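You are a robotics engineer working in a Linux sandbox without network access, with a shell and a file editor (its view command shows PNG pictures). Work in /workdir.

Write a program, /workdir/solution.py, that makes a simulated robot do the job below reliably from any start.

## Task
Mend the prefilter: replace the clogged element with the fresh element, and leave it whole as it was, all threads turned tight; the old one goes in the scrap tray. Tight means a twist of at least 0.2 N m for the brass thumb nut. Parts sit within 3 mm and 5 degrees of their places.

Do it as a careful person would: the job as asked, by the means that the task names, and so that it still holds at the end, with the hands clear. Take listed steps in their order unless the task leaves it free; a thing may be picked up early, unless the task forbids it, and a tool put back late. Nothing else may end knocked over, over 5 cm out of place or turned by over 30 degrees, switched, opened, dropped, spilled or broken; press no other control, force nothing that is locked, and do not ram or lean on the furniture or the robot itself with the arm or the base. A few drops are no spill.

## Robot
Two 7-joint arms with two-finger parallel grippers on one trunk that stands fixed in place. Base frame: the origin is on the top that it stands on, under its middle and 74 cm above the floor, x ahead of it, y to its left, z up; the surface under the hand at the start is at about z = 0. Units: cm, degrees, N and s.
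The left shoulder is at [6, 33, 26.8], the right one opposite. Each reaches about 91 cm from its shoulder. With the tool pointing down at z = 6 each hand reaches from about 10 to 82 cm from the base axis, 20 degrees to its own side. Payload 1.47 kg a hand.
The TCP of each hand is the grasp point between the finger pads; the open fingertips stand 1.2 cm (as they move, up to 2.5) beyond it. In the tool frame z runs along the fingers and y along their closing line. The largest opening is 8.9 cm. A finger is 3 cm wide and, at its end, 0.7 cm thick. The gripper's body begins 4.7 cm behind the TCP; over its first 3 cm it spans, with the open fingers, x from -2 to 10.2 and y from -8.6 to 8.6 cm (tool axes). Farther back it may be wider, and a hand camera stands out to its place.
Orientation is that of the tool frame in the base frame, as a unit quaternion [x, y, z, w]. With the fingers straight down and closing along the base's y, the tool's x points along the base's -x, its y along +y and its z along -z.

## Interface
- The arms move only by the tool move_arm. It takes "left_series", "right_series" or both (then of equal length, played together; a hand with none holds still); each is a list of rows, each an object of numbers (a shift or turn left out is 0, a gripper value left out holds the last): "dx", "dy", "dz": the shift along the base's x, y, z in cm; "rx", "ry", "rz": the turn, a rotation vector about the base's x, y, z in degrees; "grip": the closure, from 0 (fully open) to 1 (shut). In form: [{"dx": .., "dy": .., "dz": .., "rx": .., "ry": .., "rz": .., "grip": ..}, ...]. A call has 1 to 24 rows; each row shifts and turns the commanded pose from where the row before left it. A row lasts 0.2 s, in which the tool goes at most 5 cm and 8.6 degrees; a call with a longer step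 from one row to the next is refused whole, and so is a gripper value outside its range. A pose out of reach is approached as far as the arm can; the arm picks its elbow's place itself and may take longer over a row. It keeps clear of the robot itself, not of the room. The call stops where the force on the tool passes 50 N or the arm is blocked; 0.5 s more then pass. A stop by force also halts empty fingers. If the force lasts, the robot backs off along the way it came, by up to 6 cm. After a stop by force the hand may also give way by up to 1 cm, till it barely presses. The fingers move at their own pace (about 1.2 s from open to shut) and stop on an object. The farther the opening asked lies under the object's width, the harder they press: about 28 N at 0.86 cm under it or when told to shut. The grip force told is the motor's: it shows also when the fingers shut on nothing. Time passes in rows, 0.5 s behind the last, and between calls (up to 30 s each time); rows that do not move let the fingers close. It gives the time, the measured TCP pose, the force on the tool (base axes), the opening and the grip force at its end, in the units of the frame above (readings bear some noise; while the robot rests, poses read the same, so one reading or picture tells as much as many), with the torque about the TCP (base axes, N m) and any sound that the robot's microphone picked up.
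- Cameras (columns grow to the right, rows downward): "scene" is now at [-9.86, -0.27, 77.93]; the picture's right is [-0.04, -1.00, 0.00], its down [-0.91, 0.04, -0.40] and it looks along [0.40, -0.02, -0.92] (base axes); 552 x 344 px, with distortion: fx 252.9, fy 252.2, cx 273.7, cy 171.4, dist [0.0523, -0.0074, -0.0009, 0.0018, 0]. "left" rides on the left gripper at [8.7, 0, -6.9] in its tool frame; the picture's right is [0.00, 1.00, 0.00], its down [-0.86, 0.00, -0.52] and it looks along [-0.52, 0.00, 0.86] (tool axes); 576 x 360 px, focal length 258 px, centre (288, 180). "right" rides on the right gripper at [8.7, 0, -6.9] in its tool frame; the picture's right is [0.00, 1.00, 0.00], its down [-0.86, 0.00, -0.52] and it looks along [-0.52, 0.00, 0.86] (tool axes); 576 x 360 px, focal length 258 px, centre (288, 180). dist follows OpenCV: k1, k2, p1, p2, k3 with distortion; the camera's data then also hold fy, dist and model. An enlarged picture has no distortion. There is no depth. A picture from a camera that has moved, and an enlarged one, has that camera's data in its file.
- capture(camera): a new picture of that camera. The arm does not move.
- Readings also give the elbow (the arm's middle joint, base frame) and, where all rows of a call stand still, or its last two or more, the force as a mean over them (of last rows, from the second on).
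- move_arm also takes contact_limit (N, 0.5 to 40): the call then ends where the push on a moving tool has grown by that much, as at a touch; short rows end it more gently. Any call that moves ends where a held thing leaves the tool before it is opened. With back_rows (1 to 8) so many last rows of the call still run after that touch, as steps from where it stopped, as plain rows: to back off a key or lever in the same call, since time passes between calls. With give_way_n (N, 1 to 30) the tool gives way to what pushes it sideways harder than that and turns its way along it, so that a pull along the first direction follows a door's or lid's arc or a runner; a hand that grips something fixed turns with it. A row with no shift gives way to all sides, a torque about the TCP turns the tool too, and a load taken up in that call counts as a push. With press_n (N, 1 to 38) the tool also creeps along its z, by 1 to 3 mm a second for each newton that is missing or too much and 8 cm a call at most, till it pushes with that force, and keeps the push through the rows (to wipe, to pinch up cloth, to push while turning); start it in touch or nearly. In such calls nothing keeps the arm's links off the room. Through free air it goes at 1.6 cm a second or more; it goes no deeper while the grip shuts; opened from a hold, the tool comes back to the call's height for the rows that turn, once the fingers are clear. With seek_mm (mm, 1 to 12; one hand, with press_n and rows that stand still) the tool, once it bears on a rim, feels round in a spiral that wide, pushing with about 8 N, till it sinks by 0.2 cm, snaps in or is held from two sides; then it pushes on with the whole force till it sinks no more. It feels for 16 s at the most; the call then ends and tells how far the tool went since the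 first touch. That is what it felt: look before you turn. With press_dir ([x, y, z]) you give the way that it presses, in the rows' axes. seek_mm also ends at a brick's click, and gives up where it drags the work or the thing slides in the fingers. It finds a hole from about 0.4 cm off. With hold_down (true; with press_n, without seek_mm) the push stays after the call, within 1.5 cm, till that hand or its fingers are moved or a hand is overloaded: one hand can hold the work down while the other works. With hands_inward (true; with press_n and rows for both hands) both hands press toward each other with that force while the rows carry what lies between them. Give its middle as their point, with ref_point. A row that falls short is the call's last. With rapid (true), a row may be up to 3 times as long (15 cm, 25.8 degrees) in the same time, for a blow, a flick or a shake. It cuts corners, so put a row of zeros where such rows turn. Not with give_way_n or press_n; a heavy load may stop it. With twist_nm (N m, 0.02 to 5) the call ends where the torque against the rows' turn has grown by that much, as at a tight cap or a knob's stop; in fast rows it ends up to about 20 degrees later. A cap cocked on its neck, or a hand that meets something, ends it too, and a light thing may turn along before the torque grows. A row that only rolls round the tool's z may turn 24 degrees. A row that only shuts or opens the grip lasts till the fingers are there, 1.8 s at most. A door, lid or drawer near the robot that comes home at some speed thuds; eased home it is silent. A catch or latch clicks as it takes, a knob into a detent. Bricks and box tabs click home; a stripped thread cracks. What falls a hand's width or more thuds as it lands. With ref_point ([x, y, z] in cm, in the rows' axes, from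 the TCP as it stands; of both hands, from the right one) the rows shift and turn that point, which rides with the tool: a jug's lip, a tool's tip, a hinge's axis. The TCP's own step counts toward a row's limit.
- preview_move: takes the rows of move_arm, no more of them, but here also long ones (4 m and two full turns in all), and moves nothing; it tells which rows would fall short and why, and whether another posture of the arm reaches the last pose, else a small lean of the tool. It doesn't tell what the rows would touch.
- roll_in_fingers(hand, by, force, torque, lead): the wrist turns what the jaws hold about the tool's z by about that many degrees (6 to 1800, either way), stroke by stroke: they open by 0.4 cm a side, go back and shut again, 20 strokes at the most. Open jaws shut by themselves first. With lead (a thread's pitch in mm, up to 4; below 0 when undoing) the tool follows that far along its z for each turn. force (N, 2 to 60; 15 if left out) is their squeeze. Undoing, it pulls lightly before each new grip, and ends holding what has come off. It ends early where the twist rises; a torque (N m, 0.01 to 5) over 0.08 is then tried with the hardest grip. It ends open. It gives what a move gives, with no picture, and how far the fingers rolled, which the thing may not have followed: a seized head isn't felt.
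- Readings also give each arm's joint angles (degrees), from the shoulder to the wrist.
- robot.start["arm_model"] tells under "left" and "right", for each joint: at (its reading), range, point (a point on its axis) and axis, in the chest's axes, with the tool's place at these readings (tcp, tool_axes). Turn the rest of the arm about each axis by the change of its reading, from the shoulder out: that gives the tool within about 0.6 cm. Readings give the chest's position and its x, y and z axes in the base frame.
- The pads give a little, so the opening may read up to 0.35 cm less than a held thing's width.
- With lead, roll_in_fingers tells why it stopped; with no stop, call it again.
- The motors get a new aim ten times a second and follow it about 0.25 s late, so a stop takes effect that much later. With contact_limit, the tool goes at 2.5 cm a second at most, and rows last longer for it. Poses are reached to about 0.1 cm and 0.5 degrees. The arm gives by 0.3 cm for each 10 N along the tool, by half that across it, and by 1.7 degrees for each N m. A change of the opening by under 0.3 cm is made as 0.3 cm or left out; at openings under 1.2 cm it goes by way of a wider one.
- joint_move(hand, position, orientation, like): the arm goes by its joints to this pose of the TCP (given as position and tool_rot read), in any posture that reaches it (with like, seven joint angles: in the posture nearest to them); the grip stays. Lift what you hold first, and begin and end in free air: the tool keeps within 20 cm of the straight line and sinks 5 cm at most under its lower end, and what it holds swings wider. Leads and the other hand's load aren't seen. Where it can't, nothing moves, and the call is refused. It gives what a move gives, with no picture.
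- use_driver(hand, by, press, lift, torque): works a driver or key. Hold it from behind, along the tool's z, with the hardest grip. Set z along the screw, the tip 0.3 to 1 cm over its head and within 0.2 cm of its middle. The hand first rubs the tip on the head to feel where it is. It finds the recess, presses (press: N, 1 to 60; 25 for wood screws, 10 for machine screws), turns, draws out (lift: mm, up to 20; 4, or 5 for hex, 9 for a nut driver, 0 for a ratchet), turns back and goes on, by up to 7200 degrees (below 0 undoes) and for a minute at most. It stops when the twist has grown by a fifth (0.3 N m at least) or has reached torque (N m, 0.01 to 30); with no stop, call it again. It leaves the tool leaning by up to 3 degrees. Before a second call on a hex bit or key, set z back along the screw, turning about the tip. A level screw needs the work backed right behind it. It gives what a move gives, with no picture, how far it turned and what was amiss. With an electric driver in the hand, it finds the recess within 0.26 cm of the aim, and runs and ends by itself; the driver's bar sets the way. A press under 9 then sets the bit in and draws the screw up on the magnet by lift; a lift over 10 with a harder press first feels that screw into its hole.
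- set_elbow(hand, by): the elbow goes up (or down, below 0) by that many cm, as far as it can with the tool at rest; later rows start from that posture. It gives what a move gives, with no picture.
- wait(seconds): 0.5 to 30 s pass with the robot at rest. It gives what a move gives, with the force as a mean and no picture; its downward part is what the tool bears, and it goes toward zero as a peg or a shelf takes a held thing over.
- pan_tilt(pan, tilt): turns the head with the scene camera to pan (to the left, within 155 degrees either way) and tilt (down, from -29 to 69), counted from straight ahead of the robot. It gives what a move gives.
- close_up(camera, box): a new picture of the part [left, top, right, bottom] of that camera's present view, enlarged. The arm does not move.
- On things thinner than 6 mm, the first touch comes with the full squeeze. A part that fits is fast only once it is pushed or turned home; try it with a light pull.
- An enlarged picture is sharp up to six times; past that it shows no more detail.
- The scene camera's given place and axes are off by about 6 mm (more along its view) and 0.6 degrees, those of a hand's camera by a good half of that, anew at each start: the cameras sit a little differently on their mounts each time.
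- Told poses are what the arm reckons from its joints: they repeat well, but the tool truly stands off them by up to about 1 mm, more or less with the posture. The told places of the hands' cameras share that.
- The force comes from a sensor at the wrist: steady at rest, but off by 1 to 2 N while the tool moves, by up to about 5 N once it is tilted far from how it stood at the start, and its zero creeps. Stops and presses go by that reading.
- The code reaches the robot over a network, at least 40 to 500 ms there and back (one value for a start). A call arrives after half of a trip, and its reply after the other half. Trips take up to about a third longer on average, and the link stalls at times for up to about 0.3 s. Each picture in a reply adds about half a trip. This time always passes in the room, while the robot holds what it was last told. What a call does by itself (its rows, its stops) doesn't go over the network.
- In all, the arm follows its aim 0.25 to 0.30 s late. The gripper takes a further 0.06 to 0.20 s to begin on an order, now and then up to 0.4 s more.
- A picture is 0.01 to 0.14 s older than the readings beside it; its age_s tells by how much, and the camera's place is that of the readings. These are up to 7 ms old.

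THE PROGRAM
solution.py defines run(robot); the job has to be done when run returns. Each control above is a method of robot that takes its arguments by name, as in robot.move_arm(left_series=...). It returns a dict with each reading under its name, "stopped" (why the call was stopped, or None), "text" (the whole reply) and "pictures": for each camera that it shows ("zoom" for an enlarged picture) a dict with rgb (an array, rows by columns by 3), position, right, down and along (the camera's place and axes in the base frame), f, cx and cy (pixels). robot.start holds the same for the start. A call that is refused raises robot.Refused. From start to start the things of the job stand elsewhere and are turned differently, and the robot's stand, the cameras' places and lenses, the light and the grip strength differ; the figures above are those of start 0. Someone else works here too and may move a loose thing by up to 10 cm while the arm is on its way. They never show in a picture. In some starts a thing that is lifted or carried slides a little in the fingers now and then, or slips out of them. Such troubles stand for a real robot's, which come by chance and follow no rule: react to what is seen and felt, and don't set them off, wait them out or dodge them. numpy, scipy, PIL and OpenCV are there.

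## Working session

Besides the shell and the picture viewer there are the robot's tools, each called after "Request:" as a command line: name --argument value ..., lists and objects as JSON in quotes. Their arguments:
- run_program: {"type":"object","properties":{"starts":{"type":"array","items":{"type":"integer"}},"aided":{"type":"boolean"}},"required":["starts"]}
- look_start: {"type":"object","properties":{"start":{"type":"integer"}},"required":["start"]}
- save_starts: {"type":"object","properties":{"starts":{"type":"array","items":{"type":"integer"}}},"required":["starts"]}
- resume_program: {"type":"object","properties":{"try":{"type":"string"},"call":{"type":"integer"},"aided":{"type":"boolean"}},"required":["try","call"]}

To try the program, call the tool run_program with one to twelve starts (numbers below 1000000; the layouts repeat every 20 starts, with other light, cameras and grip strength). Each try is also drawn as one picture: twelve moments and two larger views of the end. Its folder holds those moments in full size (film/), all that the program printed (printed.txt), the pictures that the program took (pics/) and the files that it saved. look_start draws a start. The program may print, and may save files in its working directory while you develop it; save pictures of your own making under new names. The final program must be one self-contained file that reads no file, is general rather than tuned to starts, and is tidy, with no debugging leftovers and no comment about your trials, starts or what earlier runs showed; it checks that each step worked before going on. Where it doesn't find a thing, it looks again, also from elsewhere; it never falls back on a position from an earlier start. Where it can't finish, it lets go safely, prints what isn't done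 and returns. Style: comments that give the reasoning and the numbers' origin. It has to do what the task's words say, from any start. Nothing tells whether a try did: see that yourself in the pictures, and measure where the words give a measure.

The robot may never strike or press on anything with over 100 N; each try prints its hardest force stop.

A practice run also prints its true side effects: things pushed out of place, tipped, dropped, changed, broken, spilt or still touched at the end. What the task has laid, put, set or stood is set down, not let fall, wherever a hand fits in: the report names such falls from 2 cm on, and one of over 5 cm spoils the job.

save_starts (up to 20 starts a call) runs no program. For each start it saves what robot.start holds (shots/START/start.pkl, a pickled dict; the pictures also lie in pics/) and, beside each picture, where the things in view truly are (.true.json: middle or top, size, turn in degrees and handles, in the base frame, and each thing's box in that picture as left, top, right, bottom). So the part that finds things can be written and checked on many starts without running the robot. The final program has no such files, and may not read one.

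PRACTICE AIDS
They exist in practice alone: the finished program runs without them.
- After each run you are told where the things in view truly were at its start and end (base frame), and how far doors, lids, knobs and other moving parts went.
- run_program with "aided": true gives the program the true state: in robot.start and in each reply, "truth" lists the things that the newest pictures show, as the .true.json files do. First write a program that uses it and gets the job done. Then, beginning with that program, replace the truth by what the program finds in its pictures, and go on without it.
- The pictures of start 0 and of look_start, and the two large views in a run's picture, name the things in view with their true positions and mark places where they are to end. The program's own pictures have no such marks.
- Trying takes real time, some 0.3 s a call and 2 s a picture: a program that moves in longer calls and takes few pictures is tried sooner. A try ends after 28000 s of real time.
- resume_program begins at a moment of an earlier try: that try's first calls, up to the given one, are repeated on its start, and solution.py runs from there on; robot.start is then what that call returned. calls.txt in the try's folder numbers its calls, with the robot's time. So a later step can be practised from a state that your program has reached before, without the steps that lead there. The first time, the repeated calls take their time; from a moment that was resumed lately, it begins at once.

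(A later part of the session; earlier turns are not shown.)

```bash
cd /workdir && cat dev/b_arm.py
```

```text
# ---------------------------------------------------------------- the arm

def attitude(phi, lean=0.0):
    return Rotation.from_euler("yz", [180.0 + lean, phi - 180.0], degrees=True)


def closure(opening):
    return float(np.clip(1.0 - opening / OPEN, 0.0, 1.0))


def as_row(shift, turn=Rotation.identity()):
    values = [*shift, *turn.as_rotvec(degrees=True)]
    return dict(zip(("dx", "dy", "dz", "rx", "ry", "rz"), map(float, values)))


class Aim(NamedTuple):
    """A pose of the hand."""
    pos: np.ndarray
    phi: float
    lean: float = 0.0

    rot = property(lambda self: attitude(self.phi, self.lean))

    def at_height(self, z):
        return self._replace(pos=at(self.pos, z))

    def backed(self, distance):
        return self._replace(pos=self.carry([0, 0, -distance]))

    def toward(self, other, share):
        return Aim(*(a + share * (b - a) for a, b in zip(self, other)))

    def carry(self, points):
        """Points of the tool frame, in the base frame."""
        return self.pos + self.rot.apply(points)

    def local(self, points):
        return self.rot.inv().apply(points - self.pos)


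class Hand:
    """One arm. Rows are steps from the commanded pose, so that pose is tracked in `aim` and `aim_rot`."""

    def __init__(self, robot, side, wall_gaps):
        self.robot, self.side, self.wall_gaps, self.now = robot, side, wall_gaps, robot.start
        self.aim, self.aim_rot = self.pos, self.rot
        self.held = None    # the width of what it carries

    def read(self, key):
        return np.array(self.now[f"{self.side}_{key}"], float)

    pos = property(lambda self: self.read("position"))
    rot = property(lambda self: Rotation.from_quat(self.read("tool_rot")))
    force = property(lambda self: self.read("wrist_force"))
    width = property(lambda self: float(self.read("gripper_width")))
    joints = property(lambda self: self.read("joint angles"))
    swung = property(lambda self: abs(self.joints[4]) > 10)     # under an upright elbow the forearm needs no roll
    elbow_gap = property(lambda self: self.wall_gaps(self.read("elbow")))

    def outward(self, xy):
        return bearing(np.asarray(xy)[:2] - SHOULDER[self.side])

    def roll_to(self, angle, xy):
        """This bearing as a `phi` that the wrist reaches without winding up: within half a turn of outward."""
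        return self.outward(xy) + wrap(angle - self.outward(xy))

    def fold(self, aim):
        """The span from shoulder to wrist in a pose, and the elbow's gap to the walls: it leans back as they close."""
        wrist, shoulder = aim.carry([0, 0, -WRIST_BACK]), SHOULDER[self.side]
        out, up = apart(wrist, shoulder) - WRIST_OFFSET, max(wrist[2] - SHOULDER_HEIGHT, 0.0)
        span = math.hypot(out, up)
        corner = math.acos(np.clip((UPPER_ARM ** 2 + span ** 2 - FOREARM ** 2) / (2 * UPPER_ARM * span), -1, 1))
        elbow = shoulder + UPPER_ARM * math.sin(math.atan2(out, up) - corner) * unit(self.outward(wrist))
        return span, self.wall_gaps(elbow)

    def cramped(self, aim):
        """Whether the elbow would come near a wall.

        As the arm folds up fully, to a span of 14 cm, the elbow swings out sideways; a lean lowers the wrist
        and calls for more margin against that.
        """
        span, gap = self.fold(aim)
        return span < 15.5 + 0.13 * max(aim.lean, 0) or gap < ELBOW_BULGE + 1.0

    def awkward(self, xy, slack):
        """By how much a place is too near or far for an upright grip, behind the mast, or by the other arm."""
        shoulder = SHOULDER[self.side]
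        radius, to_mast = apart(xy, shoulder), np.linalg.norm(np.linspace(shoulder, xy[:2], 30), axis=1).min()
        return max(0.0, max(24.0 - radius, radius - 68.0, 10.0 - to_mast, 20.0 - apart(xy, shoulder * [1, -1])) - slack)

    @property
    def pose(self):
        camera_side, closing = self.aim_rot.as_matrix().T[:2]
        lean = math.degrees(math.asin(np.clip(camera_side[2], -1, 1)))
        return Aim(self.aim.copy(), self.roll_to(bearing(closing) + 90.0, self.aim), lean)

    def call(self, name, **args):
        """Use a control that moves this arm; fingers that have closed up or gone slack have lost their load."""
        try:
            self.now = getattr(self.robot, name)(**args)
        finally:
            self.resync()
        if self.held and (self.width < self.held - 0.3 or self.read("finger_force") < 2.0):
            self.held = None
            raise Trouble("it slipped out of the fingers")

    def resync(self):
        """Keep the tracked pose within what the arm's accuracy and its give under force explain."""
        give = 0.08 + 0.035 * np.linalg.norm(self.force) * (not self.now.get("stopped"))
        self.aim = np.clip(self.aim, self.pos - give, self.pos + give)
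        off = (self.aim_rot * self.rot.inv()).as_rotvec(degrees=True)
        off = np.where(abs(off) > 1.0, 0.0, np.clip(off, -0.4, 0.4))
        self.aim_rot = Rotation.from_rotvec(off, degrees=True) * self.rot

    def play(self, rows, **options):
        """Run any number of rows; gives the reason if they were stopped."""
        for first in range(0, len(rows), 24):
            part = rows[first:first + 24]
            for row in part:
                self.aim = self.aim + [row.get(k, 0.0) for k in ("dx", "dy", "dz")]
                turn = [row.get(k, 0.0) for k in ("rx", "ry", "rz")]
                self.aim_rot = Rotation.from_rotvec(turn, degrees=True) * self.aim_rot
            self.call("move_arm", **{f"{self.side}_series": part}, **options)
            if self.now["stopped"]:
                break
        return self.now["stopped"]

    def rows(self, way, step, turn):
        """Rows through the poses of a way, each of at most `step` cm and `turn` degrees."""
        rows, start, last = [], self.pose, self.aim_rot
        for goal in way:
            shift, swing = goal.pos - start.pos, math.hypot(goal.phi - start.phi, goal.lean - start.lean)
            count = max(1, math.ceil(np.linalg.norm(shift) / step), math.ceil(swing / turn))
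            for k in range(1, count + 1):
                rot = start.toward(goal, k / count).rot
                rows.append(as_row(shift / count, rot * last.inv()))
                last = rot
            start = goal
        return rows

    def reaches(self, way):
        rows = self.rows(way, 10.0, 25.0)
        return len(rows) <= 24 and "every row is in reach" in self.robot.preview_move(
            **{f"{self.side}_series": rows})["text"]

    def head_for(self, goal, opening=None):
        """Go straight toward a pose through free air, as far as the arm can; gives the reason if it was stopped.

        A row can move the elbow by 1 cm, or by 3 once it has swung out sideways, so the calls get shorter as
        it nears a wall, and it is raised there.
        """
        rows = self.rows([goal], 3.0, 7.5)
        if opening is not None:
            rows[0]["grip"] = closure(opening)
        elif np.linalg.norm(goal.pos - self.aim) < 0.1 and (goal.rot * self.aim_rot.inv()).magnitude() < 0.01:
            return None
        while rows:
            before = self.elbow_gap
            count = int(np.clip((before - ELBOW_BULGE - 2) / (3 if self.swung else 1), 2, 24))
            stopped, rows = self.play(rows[:count]), rows[count:]
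            if self.elbow_gap < min(ELBOW_BULGE + 7, before - 0.5):
                self.raise_elbow()
            if stopped or self.elbow_gap < min(ELBOW_BULGE, before - 0.1):
                return stopped or "the elbow is too near the wall"
        return None

    def move(self, goal, opening=None):
        stopped = self.head_for(goal, opening)
        if stopped or np.linalg.norm(self.pos - goal.pos) > 0.6:
            raise Trouble(stopped or "a pose is out of reach")

    def raise_elbow(self):
        """Undo the elbow's swing. One of a few cm, as from a roll of the wrist, only yields to a joint move."""
        self.call("set_elbow", hand=self.side, by=10)
        if self.elbow_gap < min(ELBOW_BULGE + 5, self.fold(self.pose)[1] - 1.5) and self.aim[2] > 12.0:
            joints = self.posture(self.pose)
            if joints and abs(self.joints - joints).max() < 35:     # so near a posture, the tool stays in place
                with contextlib.suppress(self.robot.Refused):
                    self.repose(self.pose)

    def feel(self, pos, limit, step=0.4):
        """Go straight toward pos, `step` in 0.2 s, till the push has grown by `limit`; tells if it has."""
        shift = pos - self.aim
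        count = max(1, math.ceil(np.linalg.norm(shift) / step))
        return bool(self.play([as_row(shift / count)] * count, contact_limit=limit))

    def settle(self, goal):
        """Trim the pose by its readings: a plain move is only good to 0.1 cm and 0.5 degrees."""
        for _ in range(4):
            shift, turn = goal.pos - self.pos, goal.rot * self.rot.inv()
            if apart(goal.pos, self.pos) < 0.035 and math.degrees(turn.magnitude()) < 0.3:
                return
            self.play([as_row(shift, turn)])

    def grip(self, opening):
        self.held = None
        self.play([{"grip": closure(opening)}])

    def posture(self, aim, *onward):
        """The joint angles for a pose with the elbow up, if the arm can go on smoothly through the other poses.

        They are solved on the arm's model, and kept 10 degrees short of the joints' stops.
        """
        model = {key: np.array(value) for key, value in self.robot.start["arm_model"][self.side].items()}
        limits, outward = (model["range"] + [10, -10]).T, self.outward(aim.pos)
        mirror = -1 if self.side == "left" else 1

        def misfit(joints, goal):
            pos, rot = model["tcp"], Rotation.from_matrix(model["tool_axes"].T)
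            turns = Rotation.from_rotvec(model["axis"] * (joints - model["at"])[:, None], degrees=True)
            for point, turn in zip(model["point"][::-1], turns[::-1]):
                pos, rot = point + turn.apply(pos - point), turn * rot
            return np.r_[pos + [0, 0, SHOULDER_HEIGHT] - goal.pos, 20 * (rot * goal.rot.inv()).as_rotvec(), joints[2]]

        path = [np.clip([mirror * outward, 10, 0, 110, 0, 60, mirror * wrap(outward - aim.phi)], *limits)]
        for goal in (aim, *onward):
            fit = least_squares(misfit, path[-1], bounds=limits, args=(goal,), max_nfev=40)
            if fit.cost > 0.01 or (goal is not aim and abs(fit.x - path[-1]).max() > 30):
                return None
            path.append(fit.x)
        return path[1].tolist()

    def repose(self, aim):
        """Go by the joints to a high pose, with the elbow up."""
        joints = self.posture(aim)
        if not joints:
            raise OutOfReach("the arm has no good posture there")
        self.aim, self.aim_rot = aim.pos, aim.rot
        self.call("joint_move", hand=self.side, position=aim.pos.tolist(),
                  orientation=aim.rot.as_quat().tolist(), like=joints)
        LOG("repose", aim, np.array(joints).round(), self.joints.round(), self.read("elbow").round())
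```

```bash
cd /workdir && cat dev/c_see.py
```

```text
# ---------------------------------------------------------------- seeing

class View:
    """One picture with the camera that took it. What it shows on the `screens` (flat quadrangles) is ignored."""

    def __init__(self, picture, screens):
        self.rgb, self.screens = np.asarray(picture["rgb"], np.float32), screens
        self.origin = np.array(picture["position"], float)
        self.axes = np.array([picture[k] for k in ("right", "down", "along")], float)
        self.focus = np.array([picture["f"], picture.get("fy") or picture["f"]])
        self.centre = np.array([picture["cx"], picture["cy"]])
        self.dist = picture.get("dist")
        # The green table is the reference for all colours, which takes the camera's cast out.
        green, blue = tints(self.rgb[::4, ::4])
        table = green > 0.1
        self.table_tints = (np.median(green[table]), np.median(blue[table])) if table.mean() > 0.1 else (0.22, -0.11)

    def placed(self, origin, axes):
        view = copy.copy(self)
        view.origin, view.axes = origin, axes
        return view

    def pixels(self, points):
        local = (np.asarray(points, float) - self.origin) @ self.axes.T
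        depth = np.maximum(local[..., 2], 1e-3)
        x, y = local[..., 0] / depth, local[..., 1] / depth
        if self.dist is not None:
            k1, k2, p1, p2, k3 = self.dist
            r2 = np.minimum(x * x + y * y, 3.0)
            gain = 1 + r2 * (k1 + r2 * (k2 + r2 * k3))
            x, y = (x * gain + 2 * p1 * x * y + p2 * (r2 + 2 * x * x),
                    y * gain + 2 * p2 * x * y + p1 * (r2 + 2 * y * y))
        return np.stack([x, y], -1) * self.focus + self.centre

    def shows(self, points):
        uv = self.pixels(points)
        seen = ((uv >= 0) & (uv <= np.array(self.rgb.shape[1::-1]) - 1)).all(-1)
        for corners in self.screens:    # for a point high over the table they are mere background
            rays = corners - self.origin
            sides = np.sign((points - self.origin) @ np.cross(rays, np.roll(rays, 1, 0)).T)
            seen &= (abs(sides.sum(-1)) < 4) | (points[..., 2] > 3.0)
        return seen

    def colours(self, points):
        uv = self.pixels(points).astype(np.float32)
        return cv2.remap(self.rgb, uv[..., 0], uv[..., 1], cv2.INTER_LINEAR, borderMode=cv2.BORDER_REPLICATE)

    def plan(self, xy, z, half, cell):
        """A square grid of points at the height z, and the colours seen there."""
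        steps = np.arange(-half, half + cell / 2, cell)
        x, y = np.meshgrid(xy[0] + steps, xy[1] + steps, indexing="ij")
        points = np.stack([x, y, np.full_like(x, z)], -1)
        return points, self.colours(points)

    def cast(self, points, z):
        """Where the lines of sight through these points meet the level z."""
        ray = np.asarray(points, float) - self.origin
        return (self.origin + ray * (z - self.origin[2]) / ray[..., 2:])[..., :2]


def circle(xy, z, radii, count):
    """Points on concentric level circles, as an array of angles by radii by 3."""
    turn = np.linspace(0, 2 * np.pi, count, endpoint=False)[:, None]
    radii = np.atleast_1d(radii)[None]
    x, y = xy[0] + radii * np.cos(turn), xy[1] + radii * np.sin(turn)
    return np.stack([x, y, np.full_like(x, z)], -1)


def tints(colours):
    """Green over red and blue over green, as logarithms: they hardly change with the light."""
    log = np.log(np.asarray(colours) + 8.0)
    return log[..., 1] - log[..., 0], log[..., 2] - log[..., 1]


def colour_maps(colours, table_tints):
    """How surely each cell has each of the parts' colours, from 0 to 1.

    Against the table's tints, white and bare metal lie near (-0.25, 0), brass and the clogged element near
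    (-0.45, -0.7), the blue ring near (0.1, 0.5), the red tray near (-1.1, 0) and the table seen through the
    clear bowl near (-0.15, 0); the limits lie between them.
    """
    def beyond(value, blur):
        return np.clip(0.5 + value / blur, 0, 1).astype(np.float32)

    green, blue = (tint - table for tint, table in zip(tints(colours), table_tints))
    glare = beyond(colours[..., :2].min(-1) - 235, 20)  # a highlight washes out any colour
    white = beyond(colours.min(-1) - 235, 20)           # but on brass it seldom turns quite white
    plain = beyond(green + 0.6, 0.2) * beyond(blue + 0.3, 0.15)
    return {"yellow": np.maximum(beyond(-0.25 - blue, 0.15) * beyond(green + 0.9, 0.2), glare - 0.7 * white),
            "pale": np.maximum(beyond(-0.12 - green, 0.1) * plain, glare),
            "clear": np.maximum(beyond(-0.07 - green, 0.08) * plain, glare),
            "blue": beyond(blue - 0.2, 0.15)}


class Plan:
    """A picture redrawn as seen from above at one height, to match edges and colours on."""

    def __init__(self, view, xy, z, half, cell):
        self.view, self.z, self.cell, self.facings = view, z, cell, {}
        self.points, colours = view.plan(xy, z, half, cell)
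        seen = view.shows(self.points)
        gx, gy = np.gradient(cv2.GaussianBlur(np.log(colours + 20.0), (0, 0), 0.9), axis=(0, 1))
        self.moments = np.dstack([(a * b).sum(-1) * seen for a, b in ((gx, gx), (gy, gy), (gx, gy))])
        self.maps = {name: share * seen for name, share in colour_maps(colours, view.table_tints).items()}

    def cells(self, xy):
        """Plan points as (column, row), the order in which OpenCV takes them."""
        return ((xy - self.points[0, 0, :2]) / self.cell)[..., ::-1].astype(np.float32)

    @staticmethod
    def clarity(moments, normal):
        """How clear an edge with this normal is: one half at a change of 4 % a cell, none if 34 degrees askew."""
        xx, yy, cross = np.moveaxis(moments, -1, 0)
        c, s = np.float32(np.cos(np.radians(normal))), np.float32(np.sin(np.radians(normal)))
        across = xx * c * c + yy * s * s + 2 * cross * c * s
        edge = np.maximum(np.sqrt(np.maximum(across, 0)) - 1.5 * np.sqrt(np.maximum(xx + yy - across, 0)), 0)
        return edge / (edge + 0.04)

    def votes(self, points, normals, weights, reach):
        """The weighted clarity of an outline for each shift of up to `reach` cells."""
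        size = 2 * reach + 1
        votes = np.zeros((size, size), np.float32)
        for cell, normal, weight in zip(self.cells(points).tolist(), normals, weights):
            normal = 5 * round(normal / 5) % 180
            if normal not in self.facings:
                self.facings[normal] = self.clarity(self.moments, normal)
            votes += np.float32(weight) * cv2.getRectSubPix(self.facings[normal], (size, size), cell)
        return votes

    def outline(self, kind, pose):
        """A thing's edges as points, normals and weights. Ten dummy points favour poses that explain more."""
        here, ahead = (self.view.cast(p, self.z) for p in kind.contours(pose, self.view.origin))
        lengths = 10 * np.linalg.norm(ahead - here, axis=1)
        return here, np.degrees(np.arctan2(*(ahead - here).T[::-1])) + 90, lengths / (lengths.sum() + 10)

    def stencils(self, kind, pose):
        """Weights for each colour's map: for it inside the thing's silhouette, against it in a band around."""
        labels = np.zeros(self.points.shape[:2], np.uint8)
        hulls = [(kind.placed(hull, pose), k + 1) for k, hull in enumerate(kind.hulls.values())]
        for hull, label in sorted(hulls, key=lambda h: -np.linalg.norm(h[0].mean(0) - self.view.origin)):
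            corners = np.int32(8 * self.cells(self.view.cast(hull, self.z)))
            cv2.fillConvexPoly(labels, cv2.convexHull(corners), label, shift=3)
        band = (cv2.dilate(labels, cv2.getStructuringElement(cv2.MORPH_ELLIPSE, (7, 7))) > 0) & (labels == 0)
        stencils = {}
        for k, part in enumerate(kind.parts):   # the thin ring counts threefold: only it tells an element's ends apart
            weight = 3.0 if part.colour == "blue" else 1.0
            stencils[part.colour] = stencils.get(part.colour, 0) + (labels == k + 1) * weight
        area = max(sum(s.sum() for s in stencils.values()), 1)
        return {colour: np.float32(s / area - 0.5 * band / max(band.sum(), 1)) for colour, s in stencils.items()}

    def score(self, kind, pose):
        """How much better than by chance a thing in this pose explains the picture: half by edges, half by colours."""
        points, normals, weights = self.outline(kind, pose)
        moments = cv2.remap(self.moments, self.cells(points)[None], None, cv2.INTER_LINEAR)[0]
        fill = sum((self.maps[colour] * s).sum() for colour, s in self.stencils(kind, pose).items())
        return float(self.clarity(moments, normals) @ weights + fill) / 2 - kind.chance

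    def sweep(self, kind, pose, half):
        """The best score of this pose when shifted by up to `half`, and the pose so shifted."""
        n = round(half / self.cell)
        votes = self.votes(*self.outline(kind, pose), n)
        for colour, stencil in self.stencils(kind, pose).items():
            votes += cv2.matchTemplate(self.maps[colour], stencil[n:-n, n:-n], cv2.TM_CCORR)
        best = np.unravel_index(votes.argmax(), votes.shape)
        return float(votes[best]) / 2 - kind.chance, pose + np.r_[(np.array(best) - n) * self.cell, 0, 0, 0, 0]


def guess_poses(view, kind, xy, half, floor, tilts):
    """Scored poses of a thing that rests on this level within `half` of xy, the best first."""
    # The outline changes with the direction of view, so it is drawn anew for tiles some 25 degrees wide.
    count = math.ceil(half / (0.22 * (view.origin[2] - floor)))
    tile, found = half / count, []
    for shift, tilt in itertools.product(itertools.product(range(1 - count, count, 2), repeat=2), tilts):
        middle, z = np.asarray(xy)[:2] + tile * np.array(shift), floor + kind.level(tilt)
        plan = Plan(view, middle, z, tile + 1.4 * kind.size, kind.step / 3)
        if plan.maps[kind.head.colour].sum() * plan.cell ** 2 < 2.0:  # less than half a nut's face
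            continue
        turns = 360 if tilt % 180 else 1 if kind.round else 180
        tried = [plan.sweep(kind, np.array([*middle, z, angle, tilt, 0.0]), tile)
                 for angle in np.arange(0, turns, min(15, 35 / kind.size))]  # the far end moves 0.6 cm a step
        kept = []
        for score, pose in sorted(tried, key=lambda t: -t[0]):
            if all(apart(pose, other) > 1.5 or abs(wrap(pose[3] - other[3])) > 40 for _, other in kept):
                kept.append((score, pose))
        found += kept[:3]
    return sorted(found, key=lambda f: -f[0])


def refine_pose(views, kind, pose, doubt):
    """Fit a guess from the first view to all views, which tell its height. Gives its score less `doubt`, and it."""
    plans = [Plan(view, pose, pose[2], 3.0 + 1.4 * kind.size, kind.step / 3) for view in views]

    def score(p):  # a thing is more likely to rest as it does on a flat top
        askew = abs(p[4] - kind.nearest_rest(p[4]))
        return np.mean([plan.score(kind, p) for plan in plans]) - doubt(kind, p) - 0.001 * askew

    sight = np.r_[(views[0].origin - pose[:3]) / (views[0].origin[2] - pose[2]), 0, 0, 0]
    pose = max((pose + rise * sight for rise in np.arange(-0.25, 2.6, 0.25)), key=score)
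    best, turn = score(pose), math.degrees(1 / kind.size)
    moves = [sight, *np.diag([1, 1, 1, turn, turn, turn])[:6 if pose[4] % 180 and not kind.round else 5]]
    for step in (0.3, 0.15, 0.07):
        for _ in range(6):
            before = best
            for move, sign in itertools.product(moves, (step, -step)):
                trial = score(pose + sign * move)
                if trial > best + 1e-4:
                    best, pose = trial, pose + sign * move
            if best == before:
                break
    return best, pose


class Disc(NamedTuple):
    xy: np.ndarray
    score: float
    yellow: bool


def fit_disc(view, xy, z, radius):
    """Refine a disc on its rim; gives its middle, its radius and the share of the rim that agrees."""
    xy, size = np.array(xy, float), radius
    for window in (0.18, 0.08):
        points = circle(xy, z, size * (1 + np.linspace(-window, window, 41)), 90)
        colours = cv2.GaussianBlur(view.colours(points), (0, 0), sigmaX=0.2 / window, sigmaY=0.6)
        slope = np.linalg.norm(np.gradient(colours, axis=1), axis=-1)
        # The innermost strong edge on each spoke is the face's rim; those farther out belong to the flank.
        crest = (slope[:, 1:-1] >= slope[:, :-2]) & (slope[:, 1:-1] > slope[:, 2:])
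        crest &= slope[:, 1:-1] > 0.45 * slope.max(1, keepdims=True)
        index = crest.argmax(1) + 1
        good = crest.any(1) & (slope[np.arange(90), index] > 6 * window)
        if good.sum() < 20:
            return xy, size, 0.0
        rim = points[np.arange(90), index, :2][good]
        fit = least_squares(lambda p: np.linalg.norm(rim - p[:2], axis=1) - p[2], [*xy, size],
                            loss="cauchy", f_scale=0.015 * radius)
        xy, size = fit.x[:2], fit.x[2]
    return xy, size, float((abs(fit.fun) < 0.035 * radius).sum() / 90)


def find_discs(view, xy, half, z, radius, share=0.62, tolerance=0.12):
    """Level discs of this radius and height within `half` of xy, of whose rim `share` is seen; clearest first."""
    xy, cell = np.asarray(xy)[:2], radius / 10
    reach, normals = round(half / cell), range(0, 360, 10)
    plan = Plan(view, xy, z, (reach + 13) * cell, cell)
    votes = plan.votes(np.array([xy + radius * unit(a) for a in normals]), normals, [1 / 36] * 36, reach)
    peaks = np.argwhere((votes > share) & (votes >= cv2.dilate(votes, np.ones((7, 7)))))
    discs = []
    for peak in sorted(peaks, key=lambda p: -votes[tuple(p)])[:8]:
        middle, size, seen = fit_disc(view, xy + (peak - reach) * cell, z, radius)
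        face = np.median(view.colours(circle(middle, z, [0.5 * size, 0.7 * size], 24)).reshape(-1, 3), 0)
        new = all(apart(middle, disc.xy) > radius for disc in discs)
        if new and seen >= 0.8 * share and abs(size / radius - 1) < tolerance:
            discs.append(Disc(middle, float(votes[tuple(peak)]) * seen, bool(tints(face)[1] < -0.35)))
    return sorted(discs, key=lambda d: -d.score)


def find_nut_pairs(view, xy, half):
    """Pairs of brass discs at the height and the spacing of the fitted nuts."""
    nuts = [disc.xy for disc in find_discs(view, xy, half, NUT_TOP, NUT.head.radius) if disc.yellow]
    return [sorted(pair, key=sum) for pair in itertools.combinations(nuts, 2) if abs(apart(*pair) - STUD_SPAN) < 0.6]


def find_tray(view, xy, half):
    """Middle and bearing of the red patch, if it has the whole tray's size."""
    points, colours = view.plan(xy, TRAY_RIM - 0.2, half, 0.2)
    green, blue = tints(cv2.GaussianBlur(colours, (0, 0), 1.0))
    red = ((green < -0.5) & (blue > -0.4) & view.shows(points)).astype(np.uint8)
    count, labels = cv2.connectedComponents(red)
    for label in range(1, count):
        middle, size, angle = cv2.minAreaRect(points[labels == label][:, :2].astype(np.float32))
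        if np.allclose(sorted(size, reverse=True), 2 * TRAY_HALF, atol=1.5):
            return np.array(middle), angle + 90 * (size[1] > size[0])
    return None


def on_leaflet(stands, across, up):
    """Points of the leaflet's board for stands at (x, y, bearing); -1 and 1 are the board's edges."""
    turn = np.exp(1j * np.radians(stands[..., 2:]))
    plan = turn * (across * LEAFLET_HALF[0] + 1j * ((up + 1) / 2 * LEAFLET_LEAN - LEAFLET_HALF[1]))
    return np.stack(np.broadcast_arrays(stands[..., :1] + plan.real, stands[..., 1:2] + plan.imag,
                                        (up + 1) / 2 * LEAFLET_TOP), -1)


def find_leaflet(view, xy, edge_gaps):
    """The stand on the table whose board is brightest against its surroundings, by a coarse and a fine search."""
    along, edge, best = np.tile(np.linspace(-0.9, 0.9, 7), 2), np.repeat([-1, 1], 7), np.array([*xy, 0.0])
    for half, step, margin in ((60.0, 2.0, 0.1), (3.0, 0.3, 0.04)):     # 3 degrees move its ends by 1 cm
        steps = np.arange(-half, half, step)
        stands = best + np.array(list(itertools.product(steps, steps, 3 * steps)))
        stands, scores = stands[edge_gaps(on_leaflet(stands, np.array([-1, 1]), -1)).min(1) > -6.0], []
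        for batch in np.array_split(stands, len(stands) // 5000 + 1):
            inside, outside = (on_leaflet(batch, np.r_[along, size * edge], np.r_[size * edge, along])
                               for size in (1 - margin, 1 + margin))
            contrast = np.log((view.colours(inside)[..., 0] + 20) / (view.colours(outside)[..., 0] + 20))
            scores += list((np.clip(contrast, -0.4, 0.4) * view.shows(outside)).mean(1))
        best = stands[np.argmax(scores)]
    return best


class Camera:
    """One of the robot's cameras, for whole and for enlarged pictures."""

    def __init__(self, robot, name, screens):
        self.robot, self.name, self.screens = robot, name, screens

    def whole(self):
        return View(self.robot.capture(camera=self.name)["pictures"][self.name], self.screens)

    def part(self, wide, point, reach):
        """A picture of `reach` cm round a point, enlarged by no more than the six times that stay sharp."""
        height, width = wide.rgb.shape[:2]
        half = max(wide.focus[1] * reach / max((point - wide.origin) @ wide.axes[2], 1.0), height / 11.5)
        if half >= height / 2:
            return self.whole()
        half = np.array([half * width / height, half])
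        middle = np.clip(wide.pixels(point), half, [width, height] - half)
        box = [int(round(v)) for v in (*(middle - half), *(middle + half))]
        return View(self.robot.close_up(camera=self.name, box=box)["pictures"]["zoom"], self.screens)


class HeadCamera(Camera):
    """The scene camera. `shift` is how far it is off its given place."""

    def __init__(self, robot, screens):
        super().__init__(robot, "scene", screens)
        self.shift, self.wide = np.zeros(3), None

    def look(self, point=None, reach=None):
        if point is None:
            view = self.wide = self.whole()
        else:
            view = self.part(self.wide, point, reach)
        return view.placed(view.origin + self.shift, view.axes)


class HandCamera(Camera):
    """A hand's camera. `mount` is its shift and turn from the seat that it is told to have."""

    def __init__(self, robot, hand, screens):
        super().__init__(robot, hand.side, screens)
        self.hand, self.lens, back = hand, View(robot.start["pictures"][hand.side], screens), hand.rot.inv()
        self.seat, self.mount = (back.apply(self.lens.origin - hand.pos), back.apply(self.lens.axes)), np.zeros(6)

    def pose(self, pos, rot, mount):
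        return (pos + rot.apply(self.seat[0] + mount[:3]),
                (rot * Rotation.from_rotvec(mount[3:], degrees=True)).apply(self.seat[1]))

    def look(self, point, reach):
        pose = self.pose(self.hand.pos, self.hand.rot, self.mount)
        return self.part(self.lens.placed(*pose), point, reach).placed(*pose)

    def calibrate(self, sightings, studs):
        """Fit the mount and both studs to sightings of the nuts; gives the studs and the median miss.

        A mounting error turns with the wrist and the studs do not, so sightings at different rolls part them.
        """
        def misses(p):
            for index, pos, rot, ray in sightings:
                origin, axes = self.pose(pos, rot, p[4:])
                line = ray @ axes
                yield (origin + line * (NUT_TOP - origin[2]) / line[2])[:2] - p[2 * index:2 * index + 2]

        def misfit(p):  # the mount is off by some 0.4 cm and degrees; arcsinh softens a bad sighting
            return np.concatenate([p[4:] / 0.4, *(3 * np.arcsinh(miss / 0.06) for miss in misses(p))])

        fit = least_squares(misfit, np.r_[studs[0], studs[1], self.mount]).x
        self.mount = fit[4:]
        return [fit[:2], fit[2:4]], float(np.median([np.linalg.norm(miss) for miss in misses(fit)]))
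```

```bash
cd /workdir && cat dev/d_table.py && sed -n 1,330p dev/e_job.py
```

```text
# ---------------------------------------------------------------- what stands where

class Block(NamedTuple):
    """An upright prism with a rounded rectangle for its plan."""
    xy: np.ndarray
    top: float
    radius: float = 0.0
    half: tuple = (0.0, 0.0)
    angle: float = 0.0

    def gap(self, points):
        """The gap to each point, below 0 inside. Height counts double, since it is known better."""
        over = abs((points[..., :2] - self.xy) @ axes(self.angle).T) - self.half
        beside = np.linalg.norm(np.maximum(over, 0), axis=-1) + np.minimum(over.max(-1), 0) - self.radius
        return np.maximum(beside, 2 * (points[..., 2] - self.top))


@functools.cache
def hand_shape(opening, lean=0.0):
    """Points on the hand's outside in the tool frame: fingers, knuckles, body, wrist and camera."""
    half = opening / 2
    cuts = np.array([(-20.0, 4.5, 4.5), (-7.7, 3.8, 4.5), (-4.7, 2.0, max(half + 4.2, 6.5)), (-3.2, 1.8, half + 4.0),
                     (-1.5, 1.5, half + 2.6), (0.5, 1.3, half + 1.0), (FINGER_TIP, 1.3, half + 0.8)])  # z, x, y
    square = [(x, y) for x in (-1, 0, 1) for y in np.linspace(-1, 1, 9) if x or abs(y) == 1]
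    points = [(x * np.interp(z, cuts[:, 0], cuts[:, 1]), y * np.interp(z, cuts[:, 0], cuts[:, 2]), z)
              for z in (*cuts[:, 0], 1.5, -0.5, -2.4, -4.0, -5.7, -6.7, -10.0, -13.0, -16.0) for x, y in square]
    camera = [(x, y, -4.7) for x in np.linspace(3.0, 10.2, 6) for y in np.linspace(-2.5, 2.5, 5)]
    wrist = 6.0 if lean < 30 else WRIST_OFFSET + 4.5    # in a far lean its bend may hang low on any side
    points += [(*wrist * unit(turn), -WRIST_BACK) for turn in range(0, 360, 15)]
    return np.array([*points, *camera, (11.0, -2.5, -8.5), (11.0, 2.5, -8.5)])


class Thing:
    """A loose part. Its `place` is "home" on the filter, "aside" on the table, "tray", or "astray"."""

    def __init__(self, name, kind, place):
        self.name, self.kind, self.place, self.pose = name, kind, place, None
        self.misses = []    # the grips that have failed on it since it was last held

    xy = property(lambda self: self.pose[:2])
    upright = property(lambda self: abs(self.pose[4]) < 33)

    def stand(self, xy, floor, angle=0.0, tilt=0):
        self.pose = np.array([*xy[:2], floor + self.kind.level(tilt), angle, tilt, 0.0])

    def point(self, height):
        """The point of its axis at this height over its foot."""
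        return self.kind.placed([0, 0, height], self.pose)

    def hull(self):
        return self.kind.placed(self.kind.hull, self.pose)

    def blocks(self):
        for part, hull in self.kind.hulls.items():
            points, plan = self.kind.placed(hull, self.pose), axes(self.pose[3])
            low, high = (f(points[:, :2] @ plan.T, axis=0) for f in (np.min, np.max))
            radius = part.radius * (self.pose[4] % 180 == 0)
            half = np.maximum((high - low) / 2 - radius, 0)
            yield Block((low + high) / 2 @ plan, points[:, 2].max(), radius, half, self.pose[3])


class Table:
    """What stands on the table, to keep the hand and its load clear of it."""

    def __init__(self):
        self.blocks = {"mast": [Block(np.zeros(2), 80.0, 1.5, (2.5, 2.0)), Block(np.zeros(2), 3.0, 5.5)],
                       "shoulders": [Block(xy, 40.0, 8.5) for xy in SHOULDER.values()]}
        self.edges, self.screens = np.array([[1.0, 0.0, -1000.0]]), []     # none are known yet

    def note(self, thing):
        self.blocks[thing.name] = list(thing.blocks())

    def note_filter(self, studs):
        """The plate with the socket and the studs; the pipe fittings may be on either of its long sides."""
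        centre, axis = np.mean(studs, 0), bearing(studs[1] - studs[0])
        self.blocks["filter"] = [Block(centre, 1.0, 0.0, (7.7, 4.2), axis), Block(centre, 4.5, 3.2),
                                 Block(centre, 3.3, 1.0, (1.2, 4.6), axis)]
        self.blocks["studs"] = [Block(stud, STUD_TOP, 0.5) for stud in studs]

    def note_tray(self, middle, angle):
        walls = [Block(middle + side * TRAY_HALF * across @ axes(angle), TRAY_RIM, 0.2, TRAY_HALF * across[::-1], angle)
                 for side in (-1, 1) for across in np.eye(2)]
        self.blocks.update({"tray": [Block(middle, TRAY_FLOOR, 0.0, TRAY_HALF, angle)], "tray walls": walls})

    def chart(self, view):
        """Note the table's edges and the leaflet's stand, as a flight of steps, from the head's view."""
        self.screens.clear()
        points, colours = view.plan(MIDDLE, 0.0, 64.0, 0.5)
        top = (tints(cv2.GaussianBlur(colours, (0, 0), 0.8))[0] > view.table_tints[0] - 0.15) & view.shows(points)
        labels = cv2.connectedComponents(cv2.morphologyEx(np.uint8(top), cv2.MORPH_OPEN, np.ones((5, 5))))[1]
        hull = ConvexHull(points[labels == np.bincount(labels[labels > 0]).argmax()][:, :2])
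        # The short sides of the outline only round off corners, where an arm or the leaflet hides the table.
        self.edges = hull.equations[np.linalg.norm(np.diff(hull.points[hull.simplices], axis=1)[:, 0], axis=1) > 8.0]
        stand = find_leaflet(view, MIDDLE, self.edge_gaps)
        xy, angle, corners = stand[:2], stand[2], np.array([(-1, -1), (1, -1), (1, 1), (-1, 1)])
        self.blocks["leaflet"] = [Block(xy + inset * unit(angle + 90), LEAFLET_TOP * (k + 1) / 8, 0.5,
                                        LEAFLET_HALF - [0, inset], angle)
                                  for k, inset in enumerate(np.arange(8) * LEAFLET_LEAN / 16)]
        # Its print shows the very parts that are looked for, so the board and its foot are screened off.
        self.screens += [on_leaflet(stand, *(1.03 * corners.T)),
                         np.c_[xy + corners * (LEAFLET_HALF + 0.5) @ axes(angle), np.zeros(4)]]
        LOG("leaflet", stand)

    def edge_gaps(self, points, facing=-1.0):
        """The gap to the table's edges, or to those that face ahead by that much. They are seen to about 1.5 cm."""
        edges = self.edges[self.edges[:, 0] >= facing]
        return -(points[..., :2] @ edges[:, :2].T + edges[:, 2]).max(-1) - 1.5

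    def wall_gaps(self, points):
        """Walls stand behind the table's far edges."""
        return self.edge_gaps(points, 0.3)

    def gaps(self, points, but=()):
        """The gap from each point to anything but the things named."""
        gaps = [block.gap(points) for name, blocks in self.blocks.items() if name not in but for block in blocks]
        return np.min(gaps if "walls" in but else [*gaps, self.wall_gaps(points)], 0)

    def room(self, points, but=()):
        return float(self.gaps(points, but).min())

    def doubt(self, kind, pose):
        """What a match loses where a thing cannot rest: 0.1 a cm that it floats, sinks in or is off the table."""
        hull = kind.placed(kind.hull, pose)
        floor, room = hull[:, 2].min(), self.room(hull, ("walls",))
        # The table's level is exact, whereas the blocks are up to 1 cm too big.
        floats, sinks = min(floor - 0.2, room - 0.6), max(-floor - 0.2, -room - 1.0)
        return 0.1 * max(0.0, floats, sinks, -self.edge_gaps(hull).min() - 3.0)

    def free_spots(self, thing, avoid, awkward):
        """Places to put a thing aside, each with a cost: best are near ones with room round them, in easy reach.

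        It should still be in reach after a push of 10 cm. The cover needs more margin for that: it moves
        farther if it tips, and it can only be gripped from a few sides.
        """
        grid = MIDDLE + np.array(list(itertools.product(np.arange(-30, 30, 1.5), repeat=2)))
        radius = max(part.radius + 0.7 * part.half_length for part in thing.kind.parts)
        gap, edge = self.gaps(np.c_[grid, np.zeros(len(grid))]) - radius, self.edge_gaps(grid)
        way, right = (np.linalg.norm(grid - xy, axis=1) for xy in (thing.xy, SHOULDER["right"]))
        more = 0.0 if thing.kind.round else 5.0
        robot = [(SHOULDER["left"], 24 + more), ((0, 0), 21 + more), (SHOULDER["right"], 32 + more)]
        unease = np.maximum(right - 62, 0) + np.maximum(15 + 2 * more - edge, 0) + sum(
            np.maximum(least - np.linalg.norm(grid - xy, axis=1), 0) for xy, least in [*robot, *avoid])
        costs, spots = 0.1 * way - 0.4 * np.minimum(gap, 5.5) + 0.3 * unease, []
        for k in np.argsort(costs):
            if (len(spots) < 60 and gap[k] > 1.5 and edge[k] > 6 and not awkward(grid[k], -2.0)
                    and all(apart(grid[k], xy) > 2.5 for _, xy in spots)):
                spots.append((costs[k], grid[k]))
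        return spots


# ---------------------------------------------------------------- getting about

class Grip(NamedTuple):
    """How a thing is taken. With a `turn` the hand leans back by that much before it sets the thing down."""
    aim: Aim
    width: float
    soft: bool
    turn: float = 0.0
    square: bool = False    # upright, from above and on its middle: fit for putting it into the filter

    opening = property(lambda self: self.width + 1.8)

    def resembles(self, other):
        roll, lean = abs(self.aim.phi - other.aim.phi), abs(self.aim.lean - other.aim.lean)
        return self.width == other.width and roll < 35 and lean < 30


class Mover:
    """Moves the working hand, and what it holds, over the table without touching anything."""

    RIGHT_ASIDE = np.array([30.0, -14.0, 42.0])     # out of the head camera's view of the table
    # The left arm rests swung round to the back; it gets there high and clear of the table's things.
    LEFT_WAY = [Aim(np.array([36.0, 48.0, 36.0]), 27.0), Aim(np.array([11.0, 82.0, 32.0]), 85.0),
                Aim(np.array([-22.0, 78.0, 32.0]), 122.0)]

    def __init__(self, robot):
        self.robot, self.table = robot, Table()
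        self.left, self.right = (Hand(robot, side, self.table.wall_gaps) for side in ("left", "right"))
        self.hand, self.load, self.grip = self.right, None, None

    def shape(self, opening, lean):
        """Points on the hand and its load, in the tool frame."""
        cargo = [self.grip.aim.local(self.load.hull())] if self.load else []
        return np.vstack([hand_shape(opening, lean), *cargo])

    def rolls(self, xy, angle=0.0, every=15):
        """The values of phi that the wrist allows at xy, at steps from a bearing."""
        rolls = [self.hand.roll_to(angle + turn, xy) for turn in range(0, 360, every)]
        return [phi for phi in rolls if abs(phi - self.hand.outward(xy)) <= WRIST_RANGE + 12]

    def strain(self, aim, shape, but=(), hand=None):
        """A cost for a pose: the room that it lacks of 3 cm, and how near it takes the arm to its limits.

        A touch counts more, most of all one of the gripper's body: a fingertip that lands early may still grip.
        """
        hand = hand or self.hand
        stretch = max(0.0, apart(aim.carry([0, 0, -WRIST_BACK]), SHOULDER[hand.side]) - 65.0)
        roll, gaps = abs(aim.phi - hand.outward(aim.pos)), self.table.gaps(aim.carry(shape), but)
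        spins = aim.lean > FAR_LEAN and 1 < roll < 40   # the wrist passes its dead centre well only in the arm's plane
        room = max(0.0, 3.0 - gaps.min()) + max(0.0, -gaps.min()) + 3.0 * max(0.0, 0.3 - gaps[shape[:, 2] < 0].min())
        wrist = 0.002 * roll + 0.1 * max(0.0, roll - WRIST_RANGE + 5)
        return room + wrist + 10.0 * (spins or hand.cramped(aim)) + 0.3 * stretch

    def upright(self, aim):
        """Where a far lean begins and ends: high up, and as far toward the middle as the upright hand needs."""
        hand, shape = self.hand, self.shape(OPEN, 0.0)
        shoulder, outward = SHOULDER[hand.side], hand.outward(aim.pos)
        for xy in np.linspace(shoulder + np.clip(apart(aim.pos, shoulder), 34.0, 60.0) * unit(outward), MIDDLE, 12):
            pose = Aim(at(xy, HIGH), aim.phi + hand.outward(xy) - outward)
            if not (hand.awkward(xy, 0.0) or hand.cramped(pose)) and self.table.room(pose.carry(shape)) > 3.0:
                break
        return pose

    def route(self, entry, goal):
        """Poses that lead up and across to over `entry`, if the arm can follow them and go on to the goal."""
        hand, table, start = self.hand, self.table, self.hand.pose
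        shape = self.shape(max(hand.width, 6.6), max(start.lean, goal.lean))
        to_wall = min(1.0, table.wall_gaps(start.carry(shape)).min() - 0.1)
        detour = Aim(at(MIDDLE, 0), hand.outward(MIDDLE))
        for via in ([], [entry._replace(pos=start.pos)], [start._replace(pos=entry.pos)], [detour]):
            way = [start, *via, entry]
            passed = [a.toward(b, share).at_height(0) for a, b in zip(way, way[1:]) for share in np.linspace(0, 1, 16)]
            swept = np.vstack([aim.carry(shape) for aim in passed])
            z = CRUISE - FINGER_TIP - swept[:, 2].min()
            while table.room(swept + [0, 0, z], ("mast", "shoulders", "walls")) < 1.0:  # the arm minds the robot itself
                z += 2.0
            way = [aim.at_height(max(z, aim.pos[2])) for aim in way]
            passed = [aim.at_height(z) for aim in passed[1:]] + [entry, goal]
            if (all(abs(aim.phi - hand.outward(aim.pos)) < WRIST_RANGE + 12 for aim in via)
                    and not any(hand.cramped(aim) for aim in passed)
                    and table.wall_gaps(swept).min() > to_wall and hand.reaches([*way, entry, goal])):
                return way
        return None

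    def go_over(self, goals, opening=None, backs=(0.0,)):
        """Go to over the first goal in reach, or over a pose that far back along the tool; gives its number.

        The hand travels upright to a goal with a far lean, and takes up the lean by the joints.
        """
        hand = self.hand
        if hand.pose.lean > FAR_LEAN:
            self.straighten()
        for (index, goal), back in itertools.product(enumerate(goals[:30]), backs):
            entry = goal.backed(back)
            if goal.lean > FAR_LEAN:
                descent, start = [*map(entry.at_height, np.linspace(HIGH, entry.pos[2], 5)), goal], self.upright(entry)
                way = not any(map(hand.cramped, descent)) and hand.posture(*descent) and self.route(start, start)
            else:
                way = self.route(entry, goal)
            if way:
                LOG("go_over", index, goal, "z", way[-1].pos[2], len(way))
                hand.move(way[0])
                for aim in way[1:]:
                    hand.move(aim, opening)
                if hand.swung and abs(hand.pose.lean) < 5:
                    hand.raise_elbow()
                if goal.lean <= FAR_LEAN or self.lean_over(entry, goal):
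                    return index
        raise OutOfReach("the place is out of reach")

    def lean_over(self, entry, goal):
        """Take up a far lean, and keep it if the way down is in reach: only now can that be previewed."""
        try:
            self.hand.repose(entry.at_height(HIGH))
        except self.robot.Refused:
            return False
        if self.hand.reaches([entry, goal]):
            return True
        self.straighten()
        return False

    def straighten(self):
        """After a lean or a stretch, rise and bring the arm back to its usual posture."""
        hand = self.hand
        hand.feel(at(hand.aim, max(hand.aim[2], 12.0)), 10.0, 2.0)
        hand.head_for(hand.pose.at_height(max(hand.aim[2], HIGH)))
        upright = self.upright(hand.pose)
        if hand.aim[2] < HIGH - 1.0:    # at full stretch, or by the other arm, it has to draw back as it rises
            hand.head_for(hand.pose._replace(pos=upright.pos))
        hand.repose(upright)

    def lower(self, pos):
        if self.hand.feel(pos, 8.0, 2.0):
            raise Trouble("something is in the hand's way")

    def rise_clear(self):
        """Rise over everything. At the end of its reach the hand must first come in."""
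        hand, height = self.hand, max(LEAFLET_TOP + 9.5, self.hand.aim[2])
        if not hand.reaches([hand.pose.at_height(height)]):
            inside = MIDDLE if hand is self.right else MIDDLE + [0, 18]
            with contextlib.suppress(OutOfReach):
                self.go_over([Aim(at(inside, z), hand.outward(inside)) for z in (height, hand.aim[2], CRUISE)])
        hand.head_for(hand.pose.at_height(height))

    def rest_left(self, phi):
        self.left.move(self.LEFT_WAY[0]._replace(phi=phi))
        for aim in self.LEFT_WAY[1:]:
            self.left.repose(aim)
        self.hand = self.right

    def unwind_left(self):
        """Rest the left arm from its first pose, rolling its wrist away from the nearer stop."""
        self.rest_left(self.left.pose.phi + (-70 if self.left.joints[6] > 0 else 90))

    def stand_aside(self):
        """Both arms out of the head camera's view, the right one in its usual posture."""
        aside = Aim(self.RIGHT_ASIDE, self.right.outward(self.RIGHT_ASIDE))
        if self.hand is self.left:
            self.rise_clear()
            self.rest_left(self.LEFT_WAY[0].phi)
        if np.linalg.norm(self.right.aim - aside.pos) > 1:
            self.rise_clear()
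            self.right.head_for(aside)
            self.right.repose(aside)

    def use(self, hand):
        if hand is not self.hand and not self.load:
            self.stand_aside()
            self.hand = hand
            for aim in self.LEFT_WAY[1::-1] if hand is self.left else []:
                hand.repose(aim)

    def choose_hand(self, xy, slack=0.0, other=False):
        """Go on with the hand that reaches a place better, or with the `other` one if it is not far behind."""
        barred = 0.5 * max(0.0, -xy[1])     # on its own side, the waiting right arm is in the left one's way
        lead = self.right.awkward(xy, slack) - self.left.awkward(xy, slack) - barred
        self.use(self.left if (lead > 0) != (other and abs(lead) < 8.0) else self.right)


# ---------------------------------------------------------------- finding things

class Finder(Mover):
    """Measures the filter and the tray, and finds the loose parts wherever and however they lie."""

    def __init__(self, robot):
        super().__init__(robot)
        self.head, self.first_view = HeadCamera(robot, self.table.screens), None
        self.cameras = {hand: HandCamera(robot, hand, self.table.screens) for hand in (self.left, self.right)}
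        self.nuts = [Thing(f"{which} nut", NUT, "home") for which in ("first", "second")]
        self.cover, self.old = Thing("cover", COVER, "home"), Thing("clogged element", CLOGGED, "home")
        self.fresh = Thing("fresh element", FRESH, "aside")
        self.things = [*self.nuts, self.cover, self.old, self.fresh]
        self.studs, self.attempt = None, 0

    camera = property(lambda self: self.cameras[self.hand])
    centre = property(lambda self: np.mean(self.studs, 0))
    axis = property(lambda self: bearing(self.studs[1] - self.studs[0]))
    tray = property(lambda self: self.table.blocks["tray"][0])

    def viewpoints(self, point, z, back):
        """Costs and poses for looking at a point. The camera looks inward, so the hand best stands `back` from it."""
        self.choose_hand(point, slack=8.0)
        width, options = self.hand.width, []
        for phi in self.rolls(point, 7 * self.attempt, 20):
            for shift in itertools.product((back, 12.0, -3.0), (0.0, -8.0, 8.0)):
                aim = Aim(at(point[:2] + np.array(shift) @ axes(phi), z), phi)
                sight = np.linspace(point, aim.carry(CAMERA), 24)[2:]
                finger = abs(abs(aim.local(sight)) - [0.0, width / 2 + 1.0, 0.0]) < [2.0, 1.6, FINGER_TIP + 0.5]
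                hidden = 0.5 * (self.table.room(sight, ("walls", "studs")) < 0) + 5.0 * finger.all(1).any()
                options.append((self.strain(aim, hand_shape(width)) + 0.07 * apart(shift, (back, 0)) + hidden, aim))
        return options

    def look_round(self, xy):
        """A wide picture of a place from 26 cm up, with the square to search in it; none where no hand gets there."""
        try:
            self.go_over(cheapest(self.viewpoints(at(xy, 3.0), 26.0, 8.0)))
        except OutOfReach:
            return
        yield self.camera.look(at(xy, 0), 19.0), xy, 14.0

    def outlooks(self, near=None):
        """Pictures to search, each with the middle and half side of its square: by the head, then by a hand."""
        if near is not None:
            yield from self.look_round(near)
        self.stand_aside()
        yield self.head.look(at(MIDDLE, 0), 28.0), MIDDLE, 26.0
        for shift in sorted(itertools.product((13, -13, 39), (13, -13, 39, -39)), key=np.linalg.norm):
            xy = MIDDLE + shift
            if self.table.edge_gaps(xy) > -4.0 and not all(hand.awkward(xy, 8.0) for hand in self.cameras):
                yield from self.look_round(xy)

    def changes(self, colour):
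        """The head's pictures of the places where it sees this colour and did not see it at first."""
        self.stand_aside()
        now, before = (Plan(view, MIDDLE, 1.5, 60.0, 0.3) for view in (self.head.look(), self.first_view))
        gain = cv2.GaussianBlur(now.maps[colour] - cv2.dilate(before.maps[colour], np.ones((3, 3))), (0, 0), 1.5)
        count, labels = cv2.connectedComponents(np.uint8((gain > 0.4) & (self.table.edge_gaps(now.points) > -3.0)))
        patches = sorted((now.points[labels == label] for label in range(1, count)), key=len, reverse=True)
        for point in (patch.mean(0) for patch in patches[:8] if len(patch) > 8):    # a quarter of a nut's outline
            yield self.head.look(point, 12.0), point[:2], 5.0

    def survey(self):
        """Chart the table and find the filter by its two nuts, then the tray and the fresh element."""
        self.stand_aside()
        self.robot.pan_tilt(pan=8, tilt=62)
        wide = self.head.look()
        self.table.chart(wide)
        rough = next((pair for outlook in self.outlooks() for pair in find_nut_pairs(*outlook)), None)
        if rough is None:
            raise Lost("the filter is not in sight")
        self.measure_studs(rough)
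        shift = at(self.centre - np.mean(rough, 0), 0)   # the hand's camera now tells how far the head's is off
        self.head.shift += shift
        self.first_view = wide.placed(wide.origin + shift, wide.axes)
        self.table.chart(self.first_view)
        self.table.note_filter(self.studs)
        for nut, stud in zip(self.nuts, self.studs):
            nut.stand(stud, BAR_TOP)
        for thing in (self.cover, self.old):
            thing.stand(self.centre, SOCKET_FLOOR, self.axis - 90)
        for thing in self.things[:-1]:
            self.table.note(thing)
        self.search_tray()
        poses = (pose for outlook in self.outlooks() for _, pose in self.guesses(self.fresh, *outlook))
        self.fresh.pose = next(poses, None)
        if self.fresh.pose is None:
            raise Lost("the fresh element is not in sight")
        self.table.note(self.fresh)
        LOG("survey", self.centre, self.axis, self.tray, self.fresh.pose, shift)

    def measure_studs(self, studs):
        """The parts fit with 1 mm of play, so the studs and the camera's mount are measured from many rolls."""
        self.stand_aside()
        hand, camera, centre, sightings = self.hand, self.camera, np.mean(studs, 0), []
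        outward = hand.outward(centre)

        def sight(index, half):
            view = camera.look(at(studs[index], NUT_TOP), NUT.head.radius + half + 0.4)
            for disc in find_discs(view, studs[index], half, NUT_TOP, NUT.head.radius, 0.55)[:1]:
                sightings.append((index, hand.pos, hand.rot, view.axes @ (at(disc.xy, NUT_TOP) - view.origin)))

        hand.move(Aim(at(centre, 36), outward + 60), OPEN)
        hand.move(hand.pose.at_height(24))
        hand.repose(Aim(hand.aim, outward + 60))
        for turn in (60, -30):
            hand.move(Aim(hand.aim, outward + turn))
            sight(0, 3.0)
            sight(1, 3.0)
        if {s[0] for s in sightings} != {0, 1}:
            raise Trouble("the nuts are not where the head saw them")
        studs, miss = camera.calibrate(sightings, studs)
        for index, turns in enumerate([(-55, 25, 105), (105, 25, -55)]):
            for turn in turns:
                hand.move(Aim(at(studs[index], 18.0), outward + turn))
                sight(index, 0.8)
        self.studs, miss = camera.calibrate(sightings, studs)
        LOG("studs", self.studs, miss, len(sightings), camera.mount, apart(*self.studs))
        if len(sightings) < 7 or miss > 0.12 or abs(apart(*self.studs) - STUD_SPAN) > 0.25:
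            raise Trouble("the sightings of the nuts disagree")

    def search_tray(self, last=None):
        """Note where the tray is; it is looked for round its last place first."""
        for view, xy, half in self.outlooks(last):
            found = find_tray(view, xy, half + 8)
            if found:
                LOG("tray", found)
                return self.table.note_tray(*found)
        raise Lost("the tray is not in sight")

    def unclaimed(self, thing, view, pose):
        """Whether no other part is known to show at this pose; the cover is too unlike the rest to matter."""
        others = [other for other in self.things if other is not thing and other.pose is not None
                  and other.place != "astray" and COVER not in (thing.kind, other.kind)]
        return all(apart(pose, view.cast(other.point(share * other.kind.height), pose[2])) > 1.5
                   for other in others for share in (0.0, 0.5, 1.0))

    def doubt(self, kind, pose):
        """What a match loses for its place. On the pale filter a pale part stands out less, which is allowed for."""
        seated = apart(pose, self.centre) < 1.5 and abs(pose[4]) < 15
        return self.table.doubt(kind, pose) - 0.08 * (seated and kind.head.colour == "pale")

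    def guesses(self, thing, view, xy, half):
        """Scored poses of the thing that this picture suggests and that no other thing explains, the best first."""
        kind = thing.kind
        found = guess_poses(view, kind, xy, half, 0.0, kind.rests + kind.leans * (self.attempt > 0))
        if apart(xy, self.centre) < half + 9:
            found += [guess for floor, reach, tilts in kind.perches
                      for guess in guess_poses(view, kind, self.centre, reach, floor, tilts)]
        found = [(score - self.doubt(kind, pose), pose) for score, pose in found if self.unclaimed(thing, view, pose)]
```

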